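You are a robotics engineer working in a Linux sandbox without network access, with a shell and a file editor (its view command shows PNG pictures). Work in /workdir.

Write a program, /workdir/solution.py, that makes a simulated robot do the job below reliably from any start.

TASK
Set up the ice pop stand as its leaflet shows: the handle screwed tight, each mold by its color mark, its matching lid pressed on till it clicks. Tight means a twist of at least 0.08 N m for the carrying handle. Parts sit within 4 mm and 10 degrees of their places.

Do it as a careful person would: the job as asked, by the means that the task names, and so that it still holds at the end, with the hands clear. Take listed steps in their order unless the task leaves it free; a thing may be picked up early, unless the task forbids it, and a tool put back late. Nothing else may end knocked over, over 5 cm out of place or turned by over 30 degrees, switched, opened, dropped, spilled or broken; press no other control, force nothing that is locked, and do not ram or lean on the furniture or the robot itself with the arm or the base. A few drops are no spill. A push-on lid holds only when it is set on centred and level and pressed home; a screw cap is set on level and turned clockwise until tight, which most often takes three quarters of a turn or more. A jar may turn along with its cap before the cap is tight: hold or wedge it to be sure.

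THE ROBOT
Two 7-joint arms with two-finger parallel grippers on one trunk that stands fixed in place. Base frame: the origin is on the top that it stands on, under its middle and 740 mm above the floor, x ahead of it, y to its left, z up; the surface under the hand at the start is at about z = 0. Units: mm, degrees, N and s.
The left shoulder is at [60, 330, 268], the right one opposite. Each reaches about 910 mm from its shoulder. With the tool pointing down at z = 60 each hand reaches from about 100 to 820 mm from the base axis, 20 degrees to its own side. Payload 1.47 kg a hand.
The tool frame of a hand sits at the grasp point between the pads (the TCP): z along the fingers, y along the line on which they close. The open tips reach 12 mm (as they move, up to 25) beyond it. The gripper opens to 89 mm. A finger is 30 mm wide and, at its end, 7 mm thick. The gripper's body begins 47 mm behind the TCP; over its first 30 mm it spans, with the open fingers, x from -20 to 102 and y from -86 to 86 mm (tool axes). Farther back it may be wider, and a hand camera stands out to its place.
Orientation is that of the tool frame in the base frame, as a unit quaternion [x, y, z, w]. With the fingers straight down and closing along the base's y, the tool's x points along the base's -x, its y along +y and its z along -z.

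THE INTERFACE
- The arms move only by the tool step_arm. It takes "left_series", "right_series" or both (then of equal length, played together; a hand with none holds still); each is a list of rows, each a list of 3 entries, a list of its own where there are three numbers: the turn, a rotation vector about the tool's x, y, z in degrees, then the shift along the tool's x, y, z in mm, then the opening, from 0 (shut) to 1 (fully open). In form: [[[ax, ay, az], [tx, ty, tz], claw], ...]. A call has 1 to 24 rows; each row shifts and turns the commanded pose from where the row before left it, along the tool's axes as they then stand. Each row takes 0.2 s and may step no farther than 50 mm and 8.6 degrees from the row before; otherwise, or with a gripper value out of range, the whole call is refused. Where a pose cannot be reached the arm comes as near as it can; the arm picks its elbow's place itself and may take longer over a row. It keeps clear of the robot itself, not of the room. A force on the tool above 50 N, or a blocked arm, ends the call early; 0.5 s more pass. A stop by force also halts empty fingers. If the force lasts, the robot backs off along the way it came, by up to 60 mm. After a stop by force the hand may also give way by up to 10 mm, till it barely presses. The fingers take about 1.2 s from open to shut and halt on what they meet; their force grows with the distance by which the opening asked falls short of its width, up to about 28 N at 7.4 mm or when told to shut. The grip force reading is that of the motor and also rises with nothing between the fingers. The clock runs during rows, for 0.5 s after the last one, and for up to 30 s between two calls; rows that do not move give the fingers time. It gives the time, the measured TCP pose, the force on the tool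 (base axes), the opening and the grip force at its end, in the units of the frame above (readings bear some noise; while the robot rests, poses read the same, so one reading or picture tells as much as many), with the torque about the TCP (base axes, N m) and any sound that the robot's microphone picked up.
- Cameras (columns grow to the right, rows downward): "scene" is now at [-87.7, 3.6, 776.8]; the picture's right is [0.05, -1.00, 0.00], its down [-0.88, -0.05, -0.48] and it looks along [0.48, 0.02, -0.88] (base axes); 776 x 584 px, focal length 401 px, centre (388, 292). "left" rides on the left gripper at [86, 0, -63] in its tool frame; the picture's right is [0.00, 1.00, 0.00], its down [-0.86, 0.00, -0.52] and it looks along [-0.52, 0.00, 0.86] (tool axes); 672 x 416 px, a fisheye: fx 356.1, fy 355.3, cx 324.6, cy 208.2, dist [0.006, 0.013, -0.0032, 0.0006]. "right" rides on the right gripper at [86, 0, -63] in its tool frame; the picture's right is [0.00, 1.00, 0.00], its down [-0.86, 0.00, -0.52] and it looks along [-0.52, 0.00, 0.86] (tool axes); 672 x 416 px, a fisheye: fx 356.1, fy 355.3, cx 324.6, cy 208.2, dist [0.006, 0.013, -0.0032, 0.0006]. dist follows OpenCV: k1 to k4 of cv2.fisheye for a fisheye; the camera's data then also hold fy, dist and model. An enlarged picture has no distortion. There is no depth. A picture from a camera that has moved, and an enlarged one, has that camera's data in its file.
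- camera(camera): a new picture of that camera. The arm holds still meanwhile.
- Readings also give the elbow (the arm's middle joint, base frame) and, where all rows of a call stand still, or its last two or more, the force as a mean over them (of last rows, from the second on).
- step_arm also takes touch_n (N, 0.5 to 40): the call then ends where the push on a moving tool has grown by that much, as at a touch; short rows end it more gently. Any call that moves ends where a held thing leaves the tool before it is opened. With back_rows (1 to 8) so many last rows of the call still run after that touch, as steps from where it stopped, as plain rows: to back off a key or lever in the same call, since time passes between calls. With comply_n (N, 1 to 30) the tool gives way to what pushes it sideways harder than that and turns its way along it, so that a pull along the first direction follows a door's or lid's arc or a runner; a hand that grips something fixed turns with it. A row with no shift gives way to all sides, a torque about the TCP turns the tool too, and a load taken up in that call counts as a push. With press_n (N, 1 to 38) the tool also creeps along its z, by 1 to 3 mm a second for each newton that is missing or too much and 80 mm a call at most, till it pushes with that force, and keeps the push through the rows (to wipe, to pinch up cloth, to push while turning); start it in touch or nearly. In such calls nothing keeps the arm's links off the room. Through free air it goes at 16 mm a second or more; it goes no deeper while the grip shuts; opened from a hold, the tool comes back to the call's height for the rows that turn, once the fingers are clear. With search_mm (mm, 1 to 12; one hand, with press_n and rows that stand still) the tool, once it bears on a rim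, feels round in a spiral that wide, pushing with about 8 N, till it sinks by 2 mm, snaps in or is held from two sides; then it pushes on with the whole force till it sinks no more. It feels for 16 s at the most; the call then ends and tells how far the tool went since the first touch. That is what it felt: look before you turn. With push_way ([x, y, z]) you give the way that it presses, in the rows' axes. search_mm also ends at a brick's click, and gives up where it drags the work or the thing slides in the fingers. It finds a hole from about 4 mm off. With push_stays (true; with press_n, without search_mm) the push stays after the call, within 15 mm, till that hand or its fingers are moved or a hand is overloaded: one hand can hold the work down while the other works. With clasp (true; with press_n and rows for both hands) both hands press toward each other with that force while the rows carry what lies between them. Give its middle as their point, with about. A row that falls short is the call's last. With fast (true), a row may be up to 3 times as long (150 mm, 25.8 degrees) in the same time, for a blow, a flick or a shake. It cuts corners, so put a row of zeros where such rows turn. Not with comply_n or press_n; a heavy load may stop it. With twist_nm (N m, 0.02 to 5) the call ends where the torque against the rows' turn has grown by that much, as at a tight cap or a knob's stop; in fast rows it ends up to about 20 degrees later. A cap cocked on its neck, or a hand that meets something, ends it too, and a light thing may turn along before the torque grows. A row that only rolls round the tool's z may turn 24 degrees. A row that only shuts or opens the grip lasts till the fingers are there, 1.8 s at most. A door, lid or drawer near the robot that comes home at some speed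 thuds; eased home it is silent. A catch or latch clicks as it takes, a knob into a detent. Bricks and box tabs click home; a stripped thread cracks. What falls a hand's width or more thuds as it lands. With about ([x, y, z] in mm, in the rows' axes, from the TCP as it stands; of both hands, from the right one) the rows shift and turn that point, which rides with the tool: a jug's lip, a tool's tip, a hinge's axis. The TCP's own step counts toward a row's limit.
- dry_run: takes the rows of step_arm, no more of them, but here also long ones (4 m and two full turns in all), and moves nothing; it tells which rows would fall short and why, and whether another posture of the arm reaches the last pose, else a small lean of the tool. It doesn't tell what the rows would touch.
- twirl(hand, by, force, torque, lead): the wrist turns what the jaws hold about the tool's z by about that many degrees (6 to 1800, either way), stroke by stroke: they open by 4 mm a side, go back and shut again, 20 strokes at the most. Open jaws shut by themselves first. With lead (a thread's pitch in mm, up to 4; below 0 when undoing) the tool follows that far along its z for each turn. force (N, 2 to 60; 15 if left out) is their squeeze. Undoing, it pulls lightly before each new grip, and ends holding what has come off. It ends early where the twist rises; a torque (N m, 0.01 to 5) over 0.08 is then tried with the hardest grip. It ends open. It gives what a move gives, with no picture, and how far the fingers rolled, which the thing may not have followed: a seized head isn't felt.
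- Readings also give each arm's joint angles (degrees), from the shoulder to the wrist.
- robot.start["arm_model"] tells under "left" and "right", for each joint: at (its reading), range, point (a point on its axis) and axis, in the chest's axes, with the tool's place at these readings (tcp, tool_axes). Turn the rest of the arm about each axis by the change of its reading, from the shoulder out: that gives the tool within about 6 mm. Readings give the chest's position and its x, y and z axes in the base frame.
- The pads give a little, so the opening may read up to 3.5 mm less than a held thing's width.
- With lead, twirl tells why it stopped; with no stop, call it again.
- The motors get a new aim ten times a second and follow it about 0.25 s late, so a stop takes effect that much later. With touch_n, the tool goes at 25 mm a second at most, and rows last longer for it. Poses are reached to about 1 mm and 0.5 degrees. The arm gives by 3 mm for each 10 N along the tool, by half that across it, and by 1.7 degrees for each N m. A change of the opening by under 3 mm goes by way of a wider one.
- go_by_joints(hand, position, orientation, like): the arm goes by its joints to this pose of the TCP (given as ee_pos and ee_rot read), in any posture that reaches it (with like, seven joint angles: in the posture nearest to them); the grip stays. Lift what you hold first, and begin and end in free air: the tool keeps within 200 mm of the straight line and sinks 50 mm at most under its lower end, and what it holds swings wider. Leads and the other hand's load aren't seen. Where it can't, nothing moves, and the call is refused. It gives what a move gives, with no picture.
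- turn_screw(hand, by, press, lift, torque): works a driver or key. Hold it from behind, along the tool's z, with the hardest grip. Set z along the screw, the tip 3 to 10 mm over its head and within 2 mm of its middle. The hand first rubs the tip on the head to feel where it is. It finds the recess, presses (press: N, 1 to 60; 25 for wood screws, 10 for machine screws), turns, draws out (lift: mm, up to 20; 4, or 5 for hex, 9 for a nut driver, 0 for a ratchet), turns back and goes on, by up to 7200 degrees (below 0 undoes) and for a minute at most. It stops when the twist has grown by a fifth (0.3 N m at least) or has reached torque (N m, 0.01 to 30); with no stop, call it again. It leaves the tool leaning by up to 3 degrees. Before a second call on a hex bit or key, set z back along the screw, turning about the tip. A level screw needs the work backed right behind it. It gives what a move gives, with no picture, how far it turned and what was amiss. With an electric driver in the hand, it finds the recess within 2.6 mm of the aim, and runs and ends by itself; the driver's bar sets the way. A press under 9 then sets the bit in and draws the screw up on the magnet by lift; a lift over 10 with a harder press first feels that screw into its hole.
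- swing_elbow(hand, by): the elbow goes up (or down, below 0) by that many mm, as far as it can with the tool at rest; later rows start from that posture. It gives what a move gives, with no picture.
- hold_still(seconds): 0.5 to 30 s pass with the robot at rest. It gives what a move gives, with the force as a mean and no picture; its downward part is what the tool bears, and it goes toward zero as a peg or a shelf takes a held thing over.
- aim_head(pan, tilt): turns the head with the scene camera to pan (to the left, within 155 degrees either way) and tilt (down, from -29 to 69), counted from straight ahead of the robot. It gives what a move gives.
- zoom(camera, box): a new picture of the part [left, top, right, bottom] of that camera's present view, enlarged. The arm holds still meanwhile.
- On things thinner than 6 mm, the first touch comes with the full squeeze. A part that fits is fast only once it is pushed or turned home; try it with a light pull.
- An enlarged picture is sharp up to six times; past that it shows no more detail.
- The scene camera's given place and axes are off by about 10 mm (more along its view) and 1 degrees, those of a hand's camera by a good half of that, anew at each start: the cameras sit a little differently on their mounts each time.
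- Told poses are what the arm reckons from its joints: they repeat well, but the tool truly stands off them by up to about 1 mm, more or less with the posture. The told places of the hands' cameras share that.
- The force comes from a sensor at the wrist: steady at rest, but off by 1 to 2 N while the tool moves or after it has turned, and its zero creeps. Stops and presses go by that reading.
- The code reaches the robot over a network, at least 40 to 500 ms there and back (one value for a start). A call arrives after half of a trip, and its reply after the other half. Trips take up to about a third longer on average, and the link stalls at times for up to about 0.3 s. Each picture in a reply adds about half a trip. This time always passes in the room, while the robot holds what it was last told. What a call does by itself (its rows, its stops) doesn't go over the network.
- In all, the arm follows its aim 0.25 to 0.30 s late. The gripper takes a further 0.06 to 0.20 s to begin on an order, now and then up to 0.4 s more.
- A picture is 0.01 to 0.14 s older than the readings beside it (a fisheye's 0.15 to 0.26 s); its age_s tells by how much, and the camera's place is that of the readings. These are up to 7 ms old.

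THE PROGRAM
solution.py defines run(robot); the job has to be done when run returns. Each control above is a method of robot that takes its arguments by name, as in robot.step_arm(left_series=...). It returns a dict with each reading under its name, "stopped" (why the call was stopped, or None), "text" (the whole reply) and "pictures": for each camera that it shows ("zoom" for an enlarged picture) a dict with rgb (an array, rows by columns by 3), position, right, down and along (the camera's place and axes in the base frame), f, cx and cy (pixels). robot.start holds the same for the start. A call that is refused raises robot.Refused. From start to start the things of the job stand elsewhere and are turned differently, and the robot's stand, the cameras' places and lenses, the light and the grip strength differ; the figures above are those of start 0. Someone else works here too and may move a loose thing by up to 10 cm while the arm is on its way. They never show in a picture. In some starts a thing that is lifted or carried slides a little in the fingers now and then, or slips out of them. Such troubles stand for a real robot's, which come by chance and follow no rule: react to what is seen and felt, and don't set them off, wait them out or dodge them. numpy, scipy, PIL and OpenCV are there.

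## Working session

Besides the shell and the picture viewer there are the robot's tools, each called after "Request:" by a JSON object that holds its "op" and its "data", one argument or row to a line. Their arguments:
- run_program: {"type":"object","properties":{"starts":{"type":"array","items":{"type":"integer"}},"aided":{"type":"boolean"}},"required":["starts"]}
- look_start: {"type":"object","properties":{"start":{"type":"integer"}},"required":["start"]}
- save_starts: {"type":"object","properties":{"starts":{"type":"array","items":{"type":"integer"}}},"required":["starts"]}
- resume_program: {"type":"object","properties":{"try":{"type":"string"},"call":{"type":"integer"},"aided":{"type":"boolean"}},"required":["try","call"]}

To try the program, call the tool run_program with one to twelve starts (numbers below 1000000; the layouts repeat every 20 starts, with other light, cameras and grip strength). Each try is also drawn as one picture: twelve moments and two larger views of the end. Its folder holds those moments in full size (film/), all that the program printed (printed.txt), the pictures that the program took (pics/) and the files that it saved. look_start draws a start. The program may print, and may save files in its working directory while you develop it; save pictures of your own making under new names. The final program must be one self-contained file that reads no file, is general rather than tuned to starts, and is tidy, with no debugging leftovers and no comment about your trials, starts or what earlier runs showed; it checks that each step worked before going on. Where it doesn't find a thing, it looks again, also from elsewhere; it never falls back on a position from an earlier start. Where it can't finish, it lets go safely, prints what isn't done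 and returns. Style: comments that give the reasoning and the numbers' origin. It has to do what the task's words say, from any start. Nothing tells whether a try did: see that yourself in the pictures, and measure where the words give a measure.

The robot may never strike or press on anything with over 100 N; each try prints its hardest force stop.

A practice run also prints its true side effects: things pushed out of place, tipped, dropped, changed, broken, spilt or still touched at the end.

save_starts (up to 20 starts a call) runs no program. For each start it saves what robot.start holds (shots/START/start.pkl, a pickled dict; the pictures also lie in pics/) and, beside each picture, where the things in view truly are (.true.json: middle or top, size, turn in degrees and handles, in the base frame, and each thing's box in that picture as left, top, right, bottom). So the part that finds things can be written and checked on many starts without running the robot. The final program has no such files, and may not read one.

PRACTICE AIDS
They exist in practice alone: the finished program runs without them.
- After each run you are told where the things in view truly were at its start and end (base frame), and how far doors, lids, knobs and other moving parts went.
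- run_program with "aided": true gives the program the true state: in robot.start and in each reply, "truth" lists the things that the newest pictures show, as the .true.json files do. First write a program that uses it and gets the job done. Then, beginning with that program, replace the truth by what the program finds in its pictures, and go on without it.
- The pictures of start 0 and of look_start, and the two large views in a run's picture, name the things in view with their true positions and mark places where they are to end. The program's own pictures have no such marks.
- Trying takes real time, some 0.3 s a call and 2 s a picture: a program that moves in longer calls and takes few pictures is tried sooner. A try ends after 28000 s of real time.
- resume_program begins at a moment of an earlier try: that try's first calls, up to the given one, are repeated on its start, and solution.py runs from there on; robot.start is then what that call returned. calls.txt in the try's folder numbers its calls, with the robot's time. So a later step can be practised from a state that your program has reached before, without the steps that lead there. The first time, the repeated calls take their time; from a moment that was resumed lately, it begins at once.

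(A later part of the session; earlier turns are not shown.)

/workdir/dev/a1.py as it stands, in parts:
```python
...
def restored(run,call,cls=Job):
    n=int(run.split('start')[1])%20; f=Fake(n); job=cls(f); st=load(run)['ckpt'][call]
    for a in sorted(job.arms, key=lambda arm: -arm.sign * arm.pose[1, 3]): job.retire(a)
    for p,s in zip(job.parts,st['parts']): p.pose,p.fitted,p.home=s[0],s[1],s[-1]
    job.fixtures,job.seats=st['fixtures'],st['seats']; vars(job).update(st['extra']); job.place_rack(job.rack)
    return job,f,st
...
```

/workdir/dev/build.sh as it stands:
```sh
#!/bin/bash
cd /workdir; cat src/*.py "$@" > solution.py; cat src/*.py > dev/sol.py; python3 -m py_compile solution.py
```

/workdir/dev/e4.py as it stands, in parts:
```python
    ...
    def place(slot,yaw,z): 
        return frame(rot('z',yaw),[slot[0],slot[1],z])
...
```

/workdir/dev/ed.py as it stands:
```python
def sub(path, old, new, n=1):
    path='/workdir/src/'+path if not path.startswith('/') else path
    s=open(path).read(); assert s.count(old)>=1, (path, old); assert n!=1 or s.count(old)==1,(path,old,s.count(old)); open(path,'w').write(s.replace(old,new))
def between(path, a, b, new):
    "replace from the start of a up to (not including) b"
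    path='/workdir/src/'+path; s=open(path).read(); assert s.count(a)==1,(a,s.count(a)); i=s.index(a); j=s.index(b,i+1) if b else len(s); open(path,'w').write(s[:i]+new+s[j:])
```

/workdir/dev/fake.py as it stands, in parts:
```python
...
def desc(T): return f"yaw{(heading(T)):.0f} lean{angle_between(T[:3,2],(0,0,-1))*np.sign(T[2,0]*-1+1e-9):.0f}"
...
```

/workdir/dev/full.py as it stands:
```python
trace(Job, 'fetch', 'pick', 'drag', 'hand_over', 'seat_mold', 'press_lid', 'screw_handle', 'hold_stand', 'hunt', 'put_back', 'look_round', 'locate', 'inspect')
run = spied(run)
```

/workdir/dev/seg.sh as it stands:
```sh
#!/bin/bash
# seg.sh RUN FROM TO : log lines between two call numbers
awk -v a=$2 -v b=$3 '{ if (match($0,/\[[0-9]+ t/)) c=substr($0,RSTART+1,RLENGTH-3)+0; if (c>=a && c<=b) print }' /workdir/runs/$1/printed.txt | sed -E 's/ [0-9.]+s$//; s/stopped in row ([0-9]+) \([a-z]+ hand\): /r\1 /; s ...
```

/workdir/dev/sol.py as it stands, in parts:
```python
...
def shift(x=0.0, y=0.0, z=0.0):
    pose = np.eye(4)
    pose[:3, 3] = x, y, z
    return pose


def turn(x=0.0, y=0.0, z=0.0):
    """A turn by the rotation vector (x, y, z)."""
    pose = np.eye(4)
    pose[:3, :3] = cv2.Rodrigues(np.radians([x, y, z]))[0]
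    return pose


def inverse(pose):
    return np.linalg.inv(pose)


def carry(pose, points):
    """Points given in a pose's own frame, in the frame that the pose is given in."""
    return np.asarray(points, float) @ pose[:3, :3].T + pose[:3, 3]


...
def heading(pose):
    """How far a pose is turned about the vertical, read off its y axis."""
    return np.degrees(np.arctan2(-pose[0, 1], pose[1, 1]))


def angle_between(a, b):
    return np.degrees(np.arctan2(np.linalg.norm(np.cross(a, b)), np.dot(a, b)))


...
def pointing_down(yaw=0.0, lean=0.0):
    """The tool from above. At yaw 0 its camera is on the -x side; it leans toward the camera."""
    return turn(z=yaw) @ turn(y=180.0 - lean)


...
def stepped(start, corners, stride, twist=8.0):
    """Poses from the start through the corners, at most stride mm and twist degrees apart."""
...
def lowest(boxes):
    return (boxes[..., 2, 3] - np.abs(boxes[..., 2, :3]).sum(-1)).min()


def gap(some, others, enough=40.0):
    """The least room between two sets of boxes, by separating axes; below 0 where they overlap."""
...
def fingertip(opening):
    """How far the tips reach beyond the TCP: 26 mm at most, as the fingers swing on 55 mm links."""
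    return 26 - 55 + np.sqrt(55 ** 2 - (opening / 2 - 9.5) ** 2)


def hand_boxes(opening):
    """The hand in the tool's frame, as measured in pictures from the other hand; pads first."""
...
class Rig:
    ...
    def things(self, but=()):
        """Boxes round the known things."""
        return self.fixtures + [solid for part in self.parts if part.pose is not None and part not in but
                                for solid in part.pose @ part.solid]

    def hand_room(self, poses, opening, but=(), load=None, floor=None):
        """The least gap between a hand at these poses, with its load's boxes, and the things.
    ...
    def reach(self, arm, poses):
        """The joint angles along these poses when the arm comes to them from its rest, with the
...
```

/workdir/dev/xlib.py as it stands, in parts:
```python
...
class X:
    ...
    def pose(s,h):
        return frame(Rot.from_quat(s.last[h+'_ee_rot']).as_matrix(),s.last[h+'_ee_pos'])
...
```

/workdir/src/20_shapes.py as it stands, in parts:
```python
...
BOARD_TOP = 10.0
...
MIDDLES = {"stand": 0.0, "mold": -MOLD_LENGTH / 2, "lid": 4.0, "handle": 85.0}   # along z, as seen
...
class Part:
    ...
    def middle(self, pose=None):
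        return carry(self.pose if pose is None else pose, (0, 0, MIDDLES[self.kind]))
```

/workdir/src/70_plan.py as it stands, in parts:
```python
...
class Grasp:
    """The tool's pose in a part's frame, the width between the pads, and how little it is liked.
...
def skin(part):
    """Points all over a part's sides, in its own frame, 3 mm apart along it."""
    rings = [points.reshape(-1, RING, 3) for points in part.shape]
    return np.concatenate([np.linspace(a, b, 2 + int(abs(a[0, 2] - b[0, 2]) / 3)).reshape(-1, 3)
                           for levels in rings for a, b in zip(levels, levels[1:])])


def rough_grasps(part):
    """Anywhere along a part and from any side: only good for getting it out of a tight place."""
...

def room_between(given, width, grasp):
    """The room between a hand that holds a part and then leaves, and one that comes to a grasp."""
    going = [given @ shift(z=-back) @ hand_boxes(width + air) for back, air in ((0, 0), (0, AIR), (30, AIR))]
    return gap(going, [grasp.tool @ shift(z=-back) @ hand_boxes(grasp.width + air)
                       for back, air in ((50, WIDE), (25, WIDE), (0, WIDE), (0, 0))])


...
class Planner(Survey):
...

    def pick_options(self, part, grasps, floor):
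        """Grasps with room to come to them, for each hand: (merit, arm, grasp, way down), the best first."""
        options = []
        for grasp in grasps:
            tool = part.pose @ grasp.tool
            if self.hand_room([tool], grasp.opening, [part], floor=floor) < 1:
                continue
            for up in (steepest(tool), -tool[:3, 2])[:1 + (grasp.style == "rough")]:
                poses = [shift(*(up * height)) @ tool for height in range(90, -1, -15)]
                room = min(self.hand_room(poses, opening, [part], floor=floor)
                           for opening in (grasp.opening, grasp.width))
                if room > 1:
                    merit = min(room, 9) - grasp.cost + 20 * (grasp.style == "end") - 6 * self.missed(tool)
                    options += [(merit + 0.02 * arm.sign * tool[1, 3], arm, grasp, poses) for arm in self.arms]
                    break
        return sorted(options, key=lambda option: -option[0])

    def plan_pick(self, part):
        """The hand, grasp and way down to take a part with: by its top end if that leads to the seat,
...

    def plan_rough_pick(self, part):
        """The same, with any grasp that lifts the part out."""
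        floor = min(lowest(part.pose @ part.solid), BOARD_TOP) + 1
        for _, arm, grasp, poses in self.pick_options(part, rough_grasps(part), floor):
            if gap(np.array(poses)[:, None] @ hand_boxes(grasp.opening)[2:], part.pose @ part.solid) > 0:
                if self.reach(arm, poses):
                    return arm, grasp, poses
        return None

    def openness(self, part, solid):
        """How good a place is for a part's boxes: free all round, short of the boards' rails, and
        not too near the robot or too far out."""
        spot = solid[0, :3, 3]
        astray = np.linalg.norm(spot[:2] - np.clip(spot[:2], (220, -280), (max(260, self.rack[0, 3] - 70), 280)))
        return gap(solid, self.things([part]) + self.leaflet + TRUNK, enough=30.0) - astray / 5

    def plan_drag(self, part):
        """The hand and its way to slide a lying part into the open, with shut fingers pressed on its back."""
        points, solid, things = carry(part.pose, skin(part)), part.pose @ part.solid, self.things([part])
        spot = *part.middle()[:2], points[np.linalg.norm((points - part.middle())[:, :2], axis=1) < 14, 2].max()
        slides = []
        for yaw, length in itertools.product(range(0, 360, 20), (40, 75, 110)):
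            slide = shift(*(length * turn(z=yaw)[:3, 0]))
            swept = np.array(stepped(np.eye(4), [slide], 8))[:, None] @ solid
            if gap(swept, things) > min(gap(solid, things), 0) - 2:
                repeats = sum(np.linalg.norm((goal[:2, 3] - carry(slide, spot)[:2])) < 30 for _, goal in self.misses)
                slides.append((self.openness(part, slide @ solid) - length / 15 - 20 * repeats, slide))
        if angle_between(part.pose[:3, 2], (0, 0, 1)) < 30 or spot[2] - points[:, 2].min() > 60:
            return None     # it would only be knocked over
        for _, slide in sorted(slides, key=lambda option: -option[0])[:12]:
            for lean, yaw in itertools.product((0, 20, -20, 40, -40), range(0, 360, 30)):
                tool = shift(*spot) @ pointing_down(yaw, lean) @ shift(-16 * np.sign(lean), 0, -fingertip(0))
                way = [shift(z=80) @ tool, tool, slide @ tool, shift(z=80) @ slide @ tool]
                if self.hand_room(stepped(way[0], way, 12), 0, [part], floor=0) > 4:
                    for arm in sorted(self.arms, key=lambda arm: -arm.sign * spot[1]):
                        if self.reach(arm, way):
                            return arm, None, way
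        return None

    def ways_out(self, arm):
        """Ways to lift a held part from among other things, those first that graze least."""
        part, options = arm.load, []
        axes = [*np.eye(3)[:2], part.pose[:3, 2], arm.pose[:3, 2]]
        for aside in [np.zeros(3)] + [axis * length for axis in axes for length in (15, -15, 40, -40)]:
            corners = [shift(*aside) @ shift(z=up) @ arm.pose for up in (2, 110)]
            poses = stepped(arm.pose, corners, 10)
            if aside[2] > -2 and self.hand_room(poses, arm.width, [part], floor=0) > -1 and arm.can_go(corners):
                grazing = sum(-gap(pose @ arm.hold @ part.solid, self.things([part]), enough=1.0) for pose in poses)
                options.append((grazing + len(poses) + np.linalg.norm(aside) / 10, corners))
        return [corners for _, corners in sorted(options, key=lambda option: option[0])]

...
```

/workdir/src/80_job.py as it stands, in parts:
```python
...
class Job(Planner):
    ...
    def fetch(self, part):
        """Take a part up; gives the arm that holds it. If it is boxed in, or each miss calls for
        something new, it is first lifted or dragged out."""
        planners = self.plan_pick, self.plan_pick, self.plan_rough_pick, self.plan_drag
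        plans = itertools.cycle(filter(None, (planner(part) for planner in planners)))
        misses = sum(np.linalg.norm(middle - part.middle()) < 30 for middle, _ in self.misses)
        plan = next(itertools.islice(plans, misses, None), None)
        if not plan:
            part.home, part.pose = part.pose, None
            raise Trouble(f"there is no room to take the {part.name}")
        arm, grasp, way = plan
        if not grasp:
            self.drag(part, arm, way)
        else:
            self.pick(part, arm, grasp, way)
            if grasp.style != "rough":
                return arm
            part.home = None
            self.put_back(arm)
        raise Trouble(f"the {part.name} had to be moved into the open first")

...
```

```bash
cd /workdir/dev && cat > r5.py <<'EOF'
from a1 import *
for run,call,name in (('019_start108',277,'green mold'),('020_start113',154,'blue mold')):
    job,f,st=restored(run,call,FakeJob); part=[p for p in job.parts if p.name==name][0]
    print(run,call,name,part.middle().round(),'axis',part.pose[:3,2],'x',part.pose[:3,0], 'stand',job.stand.pose[:3,3],heading(job.stand.pose),'rack',job.rack[:3,3],[p.name for p in job.parts if p.fitted])
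    floor = min(lowest(part.pose @ part.solid), BOARD_TOP) + 1
    gs=rough_grasps(part); print(len(gs), 'floor',floor)
    rooms=np.array([job.hand_room([part.pose@g.tool],g.opening,[part],floor=floor) for g in gs])
    print(np.sort(rooms)[::-1][:20])
    opts=job.pick_options(part,gs,floor); print(len(opts))
    for m,arm,g,poses in opts[:10]:
        print(round(m,1),arm.side,round(g.width),desc(poses[-1]),poses[-1][:3,3].round(),gap(np.array(poses)[:, None] @ hand_boxes(g.opening)[2:], part.pose @ part.solid), bool(job.reach(arm,poses)))
    solid=part.pose@part.solid; things=job.things([part]); print('gap now',gap(solid,things))
    for yaw in range(0,360,20):
        print(yaw,[round(gap(np.array(stepped(np.eye(4), [shift(*(l * turn(z=yaw)[:3, 0]))], 8))[:, None] @ solid,things),1) for l in (40,75,110)],end='; ')
    print()
EOF
python3 r5.py; git -C /workdir log --oneline 2>/dev/null | head -3; grep -n "def rough_grasps" -A22 /tmp/src_019/70_plan.py | head -5; ls /tmp/src_0* ; ls /workdir/runs/020_start113 | head
```

```text
019_start108 277 green mold [376.  86.  31.] axis [-0.42  0.82 -0.38] x [-0.87 -0.49 -0.09] stand [293.09   5.86  37.35] 1.0640912012134132 rack [442.7    8.07  79.92] ['handle', 'yellow mold', 'blue mold', 'pink mold', 'purple mold', 'black mold']
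410 floor -5.9186329761234155
[-1.   -1.   -1.   -1.   -1.   -1.   -1.   -1.   -1.   -6.13 -8.65 -9.12 -9.12 -9.25 -9.25 -9.27 -9.52 -9.56 -9.7  -9.7 ]
0
gap now -5.911896828593966
0 [np.float64(-21.6), np.float64(-21.6), np.float64(-21.6)]; 20 [np.float64(-32.8), np.float64(-33.6), np.float64(-33.1)]; 40 [np.float64(-26.2), np.float64(-33.4), np.float64(-31.3)]; 60 [np.float64(-20.6), np.float64(-31.4), np.float64(-33.5)]; 80 [np.float64(-21.4), np.float64(-29.0), np.float64(-27.2)]; 100 [np.float64(-9.1), np.float64(-15.0), np.float64(-15.9)]; 120 [np.float64(-4.1), np.float64(-4.1), np.float64(-4.1)]; 140 [np.float64(-16.8), np.float64(-23.2), np.float64(-22.4)]; 160 [np.float64(-24.6), np.float64(-26.4), np.float64(-26.5)]; 180 [np.float64(-37.8), np.float64(-37.7), np.float64(-37.8)]; 200 [np.float64(-43.1), np.float64(-44.3), np.float64(-44.3)]; 220 [np.float64(-39.7), np.float64(-44.3), np.float64(-44.3)]; 240 [np.float64(-29.6), np.float64(-44.2), np.float64(-44.3)]; 260 [np.float64(-17.1), np.float64(-23.5), np.float64(-30.0)]; 280 [np.float64(-10.4), np.float64(-11.6), np.float64(-12.2)]; 300 [np.float64(-12.4), np.float64(-12.9), np.float64(-12.9)]; 320 [np.float64(-12.9), np.float64(-12.9), np.float64(-12.9)]; 340 [np.float64(-16.0), np.float64(-16.6), np.float64(-15.6)]; 
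020_start113 154 blue mold [345.  -7.  48.] axis [ 0.14 -0.99  0.02] x [0.05 0.03 1.  ] stand [303.36  -6.81  37.23] -0.4599533720525236 rack [449.11   8.8   80.25] ['handle', 'yellow mold']
600 floor 11.0
[-0.41 -0.58 -0.58 -1.   -1.   -1.   -1.   -1.   -1.   -1.   -1.   -1.   -1.   -1.   -1.   -1.   -1.   -1.   -1.   -1.  ]
0
gap now -2.331624854800231
0 [np.float64(-2.3), np.float64(-22.1), np.float64(-22.6)]; 20 [np.float64(-1.7), np.float64(-15.6), np.float64(-16.4)]; 40 [np.float64(-1.7), np.float64(-15.1), np.float64(-17.9)]; 60 [np.float64(-1.8), np.float64(-1.8), np.float64(-20.5)]; 80 [np.float64(-1.8), np.float64(-1.8), np.float64(-1.8)]; 100 [np.float64(-2.1), np.float64(-2.1), np.float64(-2.2)]; 120 [np.float64(-5.2), np.float64(-7.4), np.float64(-7.9)]; 140 [np.float64(-17.0), np.float64(-20.3), np.float64(-21.7)]; 160 [np.float64(-20.3), np.float64(-23.7), np.float64(-23.6)]; 180 [np.float64(-11.0), np.float64(-10.6), np.float64(-11.0)]; 200 [np.float64(-22.5), np.float64(-22.6), np.float64(-22.5)]; 220 [np.float64(-21.9), np.float64(-20.7), np.float64(-21.3)]; 240 [np.float64(-15.1), np.float64(-15.5), np.float64(-15.5)]; 260 [np.float64(-14.6), np.float64(-14.9), np.float64(-15.2)]; 280 [np.float64(-13.9), np.float64(-13.9), np.float64(-13.9)]; 300 [np.float64(-12.2), np.float64(-19.3), np.float64(-25.1)]; 320 [np.float64(-8.1), np.float64(-18.1), np.float64(-28.2)]; 340 [np.float64(-5.0), np.float64(-14.8), np.float64(-15.9)]; 
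10_geometry.py
20_shapes.py
30_vision.py
40_arm.py
50_rig.py
60_survey.py
70_plan.py
80_job.py
calls.txt
film
film.png
pics
printed.txt
solution.py
spy.pkl
```

```bash
cd /workdir && grep -n "^def rough_grasps" -A20 runs/020_start113/solution.py; bash dev/seg.sh 020_start113 154 175 | grep -v fit | head -30
```

```text
1415:def rough_grasps(part):
1416-    """Anywhere along a part, from any side, and by less of it: good for getting it out of a tight place."""
1417-    grasps, body = [], np.concatenate([carry(solid, grid(0.25, 1, 1, 1)) for solid in part.solid])
1418-    for along, side, yaw, lean, roll in itertools.product(
1419-            np.linspace(body[:, 2].min() + 8, body[:, 2].max() - 8, 6), range(0, 360, 90), (0, 180),
1420-            range(-90, 90, 15), (0, 12, -12, 24, -24)):
1421-        tool = shift(z=along) @ turn(z=side) @ turn(y=90) @ turn(x=roll) @ pointing_down(yaw, lean)
1422-        slant = angle_between((part.pose @ tool)[:3, 2], (0, 0, -1))
1423-        if slant < 65:
1424-            between = carry(inverse(tool), body)
1425-            between = between[np.abs(between[:, 0]) < 16]
1426-            for bite in (22, 14, 8):
1427-                tips = between[:, 2].min() + bite
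1428-                across = between[between[:, 2] < tips, 1]
1429-                width = np.ptp(across)
1430-                off_middle = abs(along - MIDDLES[part.kind])
1431-                grasps.append(Grasp(tool @ shift(0, across.min() + width / 2, tips - fingertip(width)), width,
1432-                                    abs(roll) / 8 + slant / 25 + off_middle / 20 + 40 / bite, "rough"))
1433-    return grasps
1434-
1435-
[154 t482] pick blue mold
[165 t514] put_back left
 [168 t523] step_arm left [403.1 212.6 43.1] F[0.4 0.4 0.4] w40.0 r12 TOUCH 
Trouble: the blue mold was boxed in, and has been laid on free ground.
[170 t527] look_round
[172 t530] hunt blue mold
[173 t530] locate blue mold 
```

```bash
cd /workdir/dev && cat > /tmp/e1.py <<'EOF'
from ed import *
P='../src/70_plan.py'
between(P,'def rough_grasps(part):','def room_between(', '''def rough_grasps(part, firm):
    """Anywhere along a part and from any side: only good for getting it out of a tight place.
    A firm one has the part's widest place well inside the pads; others may squeeze it out."""
    grasps, body = [], skin(part)
    for along, side, yaw, lean, roll in itertools.product(
            np.linspace(body[:, 2].min(), body[:, 2].max(), 9), range(0, 360, 90), (0, 180),
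            range(-90, 90, 15), (0, 12, -12) if firm else (0, 12, -12, 24, -24)):
        tool = shift(z=along) @ turn(z=side) @ turn(y=90) @ turn(x=roll) @ pointing_down(yaw, lean)
        slant = angle_between((part.pose @ tool)[:3, 2], (0, 0, -1))
        x, y, z = carry(inverse(tool), body).T
        for bite in (26, 18, 13 if firm else 10) if slant < 65 else ():
            tips = z[np.abs(x) < 16].min() + bite
            inner, outer = y[(np.abs(x) < 10) & (z < tips - 8)], y[(np.abs(x) < 17) & (z < tips + 5 * firm)]
            if len(inner) and np.ptp(inner) > np.ptp(outer) - (2 if firm else 20):
                cost = abs(roll) / 6 + slant / 25 + abs(along - MIDDLES[part.kind]) / 20 + 60 / bite
                middle = shift(0, (outer.min() + outer.max()) / 2, tips - fingertip(np.ptp(outer)))
                grasps.append(Grasp(tool @ middle, np.ptp(outer), cost, "rough"))
    return grasps


''')
sub(P,'''    def pick_options(self, part, grasps, floor):
        """Grasps with room to come to them, for each hand: (merit, arm, grasp, way down), the best first."""''','''    def pick_options(self, part, grasps, floor, least=1.0):
        """Grasps with room to come to them, for each hand: (merit, arm, grasp, way down), the best first."""''')
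sub(P,'floor=floor) < 1:\n                continue','floor=floor) < least:\n                continue')
sub(P,'                if room > 1:\n                    merit = min(room, 9)','                if room > least:\n                    merit = min(room, 9)')
between(P,'    def plan_rough_pick(self, part):','    def openness(','''    def plan_rough_pick(self, part, firm):
        """The same, with any grasp that lifts the part out. If it need not be firm, the hand may
        also graze the boxes, which are up to 2 mm wider than the things."""
        floor = min(lowest(part.pose @ part.solid), BOARD_TOP) + 1
        for _, arm, grasp, poses in self.pick_options(part, rough_grasps(part, firm), floor, 1.0 if firm else -0.9):
            if gap(np.array(poses)[:, None] @ hand_boxes(grasp.opening)[2:], part.pose @ part.solid) > 0:
                if self.reach(arm, poses):
                    return arm, grasp, poses
        return None

''')
between(P,'    def plan_drag(self, part):','    def ways_out(','''    def plan_drag(self, part):
        """The hand and its way to slide a lying part into the open, with shut fingers pressed on its back."""
        points, solid, things = carry(part.pose, skin(part)), part.pose @ part.solid, self.things([part])
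        if np.ptp(points[:, 2]) > 70:
            return None     # it would only be knocked over
        options = []
        for yaw, length in itertools.product(range(0, 360, 20), (40, 75, 110)):
            slide = shift(*(length * turn(z=yaw)[:3, 0]))
            if gap(np.array(stepped(np.eye(4), [slide], 8))[:, None] @ solid, things) > min(gap(solid, things), 0) - 2:
                # It follows best when it is held by its middle, or else by the end that goes ahead.
                for along in (0, 22 * np.sign(part.pose[:3, 2] @ slide[:3, 3])):
                    x, y, _ = part.middle() + along * part.pose[:3, 2]
                    spot = x, y, points[np.linalg.norm(points[:, :2] - (x, y), axis=1) < 14, 2].max()
                    repeats = sum(np.linalg.norm((goal[:3, 3] - carry(slide, spot))[:2]) < 30 for _, goal in self.misses)
                    merit = self.openness(part, slide @ solid) - length / 15 - abs(along) / 4 - 20 * repeats
                    options.append((merit, spot, slide))
        for _, spot, slide in sorted(options, key=lambda option: -option[0])[:24]:
            for arm, lean, yaw in itertools.product(sorted(self.arms, key=lambda arm: -arm.sign * spot[1]),
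                                                    (0, 20, -20, 40, -40), range(0, 360, 30)):
                tool = shift(*spot) @ pointing_down(yaw, lean) @ shift(-16 * np.sign(lean), 0, -fingertip(0))
                way = [shift(z=80) @ tool, tool, slide @ tool, shift(z=80) @ slide @ tool]
                if self.hand_room(stepped(way[0], way, 12), 0, [part], floor=0) > 3 and self.reach(arm, way):
                    return arm, None, way
        return None

    def plans(self, part):
        """Ways to get at a part, each (arm, grasp, way) or None, from the usual one to the last resort."""
        yield from [self.plan_pick(part)] * 2
        yield self.plan_rough_pick(part, firm=True)
        yield self.plan_drag(part)
        yield self.plan_rough_pick(part, firm=False)

''')
J='../src/80_job.py'
sub(J,'''        planners = self.plan_pick, self.plan_pick, self.plan_rough_pick, self.plan_drag
        plans = itertools.cycle(filter(None, (planner(part) for planner in planners)))
''','''        plans = itertools.cycle(filter(None, self.plans(part)))
''')
EOF
PYTHONPATH=. python3 /tmp/e1.py && cd .. && bash dev/build.sh dev/spy.py dev/full.py && cd dev && cat > r4.py <<'EOF'
from a1 import *
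CASES=(('019_start108',277,'green mold'),('020_start113',154,'blue mold'),('020_start111',174,'pink mold'),('020_start111',218,'pink mold'),('020_start111',356,'green mold'),('020_start111',377,'green mold'),('020_start112',372,'green mold'),('020_start112',414,'green mold'),('020_start113',240,'pink mold'),('020_start113',319,'purple mold'),('020_start112',250,'purple mold'))
for run,call,name in CASES[int(sys.argv[1])::int(sys.argv[2])]:
    job,f,st=restored(run,call,FakeJob); part=[p for p in job.parts if p.name==name][0]
    print(run,call,name,part.middle().round(),'axis',part.pose[:3,2],'x',part.pose[:3,0])
    t0=time.time()
    for k,r in enumerate(job.plans(part)):
        if k: print('    ',k,r and (r[0].side,r[1] and (r[1].style,round(r[1].width),float(round(r[1].cost,1))),r[2][-1][:3,3].round().tolist() if r[1] else (r[2][2]-r[2][1])[:2,3].round().tolist(),desc(r[2][1])),f'{time.time()-t0:.0f}s'); t0=time.time()
EOF
(python3 r4.py 0 2 > /tmp/r4a.txt 2>&1 & python3 r4.py 1 2 > /tmp/r4b.txt 2>&1; wait); cat /tmp/r4a.txt /tmp/r4b.txt
```

```text
019_start108 277 green mold [376.  86.  31.] axis [-0.42  0.82 -0.38] x [-0.87 -0.49 -0.09]
     1 None 1s
     2 None 1s
     3 None 0s
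     4 ('left', ('rough', 23, 13.8), [353.0, 145.0, 46.0], 'yaw110 lean-41') 2s
020_start111 174 pink mold [ 360. -167.   22.] axis [0.21 0.98 0.03] x [ 0.    0.03 -1.  ]
     1 None 1s
     2 ('right', ('rough', 46, 6.3), [367.0, -137.0, 46.0], 'yaw78 lean2') 1s
     3 ('right', None, [13.0, -74.0], 'yaw30 lean0') 0s
     4 ('right', ('rough', 24, 11.0), [380.0, -172.0, 49.0], 'yaw78 lean24') 2s
020_start111 356 green mold [322. 130.  22.] axis [0.88 0.47 0.06] x [ 0.47 -0.88 -0.01]
     1 None 1s
     2 ('left', ('rough', 23, 3.0), [330.0, 135.0, 44.0], 'yaw-152 lean-3') 1s
     3 ('left', None, [20.0, 35.0], 'yaw-0 lean0') 0s
     4 ('left', ('rough', 23, 3.0), [330.0, 135.0, 44.0], 'yaw-152 lean-3') 5s
020_start112 372 green mold [362. 158.  22.] axis [0.84 0.54 0.03] x [ 0.02  0.01 -1.  ]
     1 None 1s
     2 ('left', ('rough', 46, 5.5), [393.0, 178.0, 43.0], 'yaw32 lean-13') 1s
     3 ('left', None, [-103.0, 38.0], 'yaw30 lean-20') 0s
     4 ('left', ('rough', 46, 5.5), [393.0, 178.0, 43.0], 'yaw32 lean-13') 2s
020_start113 240 pink mold [ 399. -196.   32.] axis [ 0.79 -0.61  0.05] x [-0.61 -0.79 -0.01]
     1 ('right', ('side', 22, 2.0), [388.0, -188.0, 49.0], 'yaw-38 lean3') 2s
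     2 ('right', ('rough', 22, 2.4), [398.0, -196.0, 53.0], 'yaw142 lean-3') 1s
     3 ('right', None, [-38.0, -65.0], 'yaw30 lean0') 0s
     4 ('right', ('rough', 22, 2.4), [398.0, -196.0, 53.0], 'yaw142 lean-3') 6s
020_start112 250 purple mold [273. 218.  22.] axis [ 0.98 -0.2   0.03] x [-0.03  0.    1.  ]
     1 None 1s
     2 ('left', ('rough', 46, 5.5), [314.0, 209.0, 41.0], 'yaw169 lean-2') 1s
     3 ('left', None, [-70.0, -26.0], 'yaw180 lean20') 0s
     4 ('left', ('rough', 46, 5.5), [314.0, 209.0, 41.0], 'yaw169 lean-2') 2s
020_start113 154 blue mold [345.  -7.  48.] axis [ 0.14 -0.99  0.02] x [0.05 0.03 1.  ]
     1 None 1s
     2 None 1s
     3 ('left', None, [7.0, 39.0], 'yaw-90 lean40') 9s
     4 ('left', ('rough', 39, 8.2), [341.0, 32.0, 73.0], 'yaw-82 lean16') 2s
020_start111 218 pink mold [ 338. -163.   22.] axis [0.07 1.   0.03] x [-0.    0.03 -1.  ]
     1 None 1s
     2 None 1s
     3 ('right', None, [31.0, -26.0], 'yaw-0 lean0') 0s
     4 ('right', ('rough', 24, 11.0), [358.0, -165.0, 48.0], 'yaw87 lean24') 2s
020_start111 377 green mold [314. 129.  14.] axis [0.98 0.22 0.02] x [-0.05  0.13  0.99]
     1 None 1s
     2 None 1s
     3 ('left', None, [-7.0, 39.0], 'yaw-0 lean0') 0s
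     4 ('left', ('rough', 46, 7.4), [339.0, 143.0, 37.0], 'yaw-168 lean24') 2s
020_start112 414 green mold [380. 147.  22.] axis [0.91 0.4  0.02] x [-0.03 -0.    1.  ]
     1 None 1s
     2 None 1s
     3 ('left', None, [-103.0, 38.0], 'yaw30 lean-20') 0s
     4 ('left', ('rough', 24, 11.0), [371.0, 165.0, 48.0], 'yaw-157 lean-24') 2s
020_start113 319 purple mold [160. 208.  22.] axis [ 0.54 -0.84  0.06] x [-0.84 -0.55 -0.01]
     1 None 5s
     2 ('left', ('rough', 23, 3.3), [169.0, 194.0, 49.0], 'yaw-57 lean-12') 1s
     3 ('left', None, [40.0, 0.0], 'yaw-0 lean-20') 1s
     4 ('left', ('rough', 23, 3.3), [169.0, 194.0, 49.0], 'yaw-57 lean-12') 4s
```

```bash
cd /workdir/dev && PYTHONPATH=. python3 - <<'EOF'
from ed import *
sub('../src/70_plan.py','''If it need not be firm, the hand may
        also graze the boxes, which are up to 2 mm wider than the things."""''','''If it need not be firm, the hand may
        also graze the boxes round the other things, which are on the large side."""''')
EOF
cd .. && bash dev/build.sh dev/spy.py dev/full.py && cd dev && (python3 fake.py 0 1 2 3 4 5 6 7 8 9 > /tmp/fa.txt 2>&1 & python3 fake.py 10 11 12 13 14 15 16 17 18 19 > /tmp/fb.txt 2>&1; wait); cat /tmp/fa.txt /tmp/fb.txt | cut -c1-200
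```

```text
0 [0. 0.] ok 573s sim, 19s cpu near 190 j4 169 noroute 1 jumps 0 hz [20, 20, 20, 20, 15, 20] leans [15, 15, 15, 15, 15, 15]
1 [0. 0.] ok 531s sim, 20s cpu near 203 j4 169 noroute 0 jumps 0 hz [15, 15, 15, 15, 15, 15] leans [15, 15, 15, 15, 15, 15]
2 [0. 0.] ok 543s sim, 19s cpu near 228 j4 170 noroute 2 jumps 0 hz [25, 20, 20, 25, 20, 25] leans [15, 15, 15, 15, 15, 15]
3 [0. 0.] ok 572s sim, 21s cpu near 222 j4 169 noroute 0 jumps 0 hz [20, 20, 20, 20, 15, 20] leans [15, 15, 15, 15, 15, 15]
4 [0. 0.] ok 553s sim, 22s cpu near 230 j4 170 noroute 0 jumps 0 hz [20, 20, 20, 20, 20, 20] leans [15, 15, 15, 15, 15, 15]
5 [0. 0.] ok 573s sim, 22s cpu near 205 j4 172 noroute 1 jumps 0 hz [20, 15, 20, 20, 20, 20] leans [15, 15, 15, 15, 15, 15]
6 [0. 0.] ok 556s sim, 20s cpu near 209 j4 170 noroute 0 jumps 0 hz [20, 20, 20, 20, 20, 20] leans [15, 15, 15, 15, 15, 15]
  no side view of green mold
7 [0. 0.] ok 565s sim, 25s cpu near 176 j4 173 noroute 1 jumps 0 hz [20, 15, 20, 20, 15, 15] leans [15, 15, 15, 8, 15, 3]
8 [0. 0.] ok 539s sim, 20s cpu near 210 j4 170 noroute 0 jumps 0 hz [20, 20, 20, 20, 20, 20] leans [15, 15, 15, 15, 15, 15]
9 [0. 0.] ok 566s sim, 23s cpu near 188 j4 170 noroute 0 jumps 0 hz [20, 20, 20, 20, 20, 20] leans [15, 15, 15, 15, 15, 15]
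10 [0. 0.] ok 541s sim, 18s cpu near 194 j4 170 noroute 0 jumps 0 hz [20, 20, 20, 25, 20, 20] leans [15, 15, 15, 15, 15, 15]
11 [0. 0.] ok 544s sim, 22s cpu near 209 j4 170 noroute 0 jumps 0 hz [20, 20, 20, 20, 20, 20] leans [15, 15, 15, 15, 15, 15]
12 [0. 0.] ok 569s sim, 20s cpu near 192 j4 171 noroute 1 jumps 0 hz [20, 15, 20, 20, 20, 20] leans [15, 15, 15, 15, 15, 15]
13 [0. 0.] ok 566s sim, 20s cpu near 215 j4 169 noroute 0 jumps 0 hz [20, 20, 20, 20, 20, 20] leans [15, 15, 15, 15, 15, 15]
14 [0. 0.] ok 565s sim, 20s cpu near 210 j4 168 noroute 0 jumps 0 hz [15, 15, 15, 15, 15, 15] leans [15, 15, 15, 15, 15, 15]
  no side view of purple mold
15 [0. 0.] ok 559s sim, 21s cpu near 196 j4 169 noroute 0 jumps 0 hz [20, 20, 20, 20, 20, 20] leans [15, 15, 15, 15, 15, 15]
16 [0. 0.] ok 556s sim, 24s cpu near 216 j4 171 noroute 1 jumps 0 hz [20, 20, 20, 20, 20, 20] leans [15, 15, 15, 15, 15, 15]
17 [0. 0.] ok 534s sim, 24s cpu near 212 j4 169 noroute 1 jumps 0 hz [20, 20, 20, 20, 20, 20] leans [15, 15, 15, 15, 15, 15]
18 [0. 0.] ok 557s sim, 22s cpu near 209 j4 169 noroute 0 jumps 0 hz [20, 20, 20, 20, 20, 20] leans [15, 15, 15, 15, 15, 15]
19 [0. 0.] ok 552s sim, 23s cpu near 209 j4 168 noroute 0 jumps 0 hz [20, 20, 20, 20, 20, 20] leans [15, 15, 15, 15, 15, 15]
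```

```bash
cd /workdir && bash dev/build.sh dev/spy.py dev/drop.py dev/full.py
```

```text
(no output)
```

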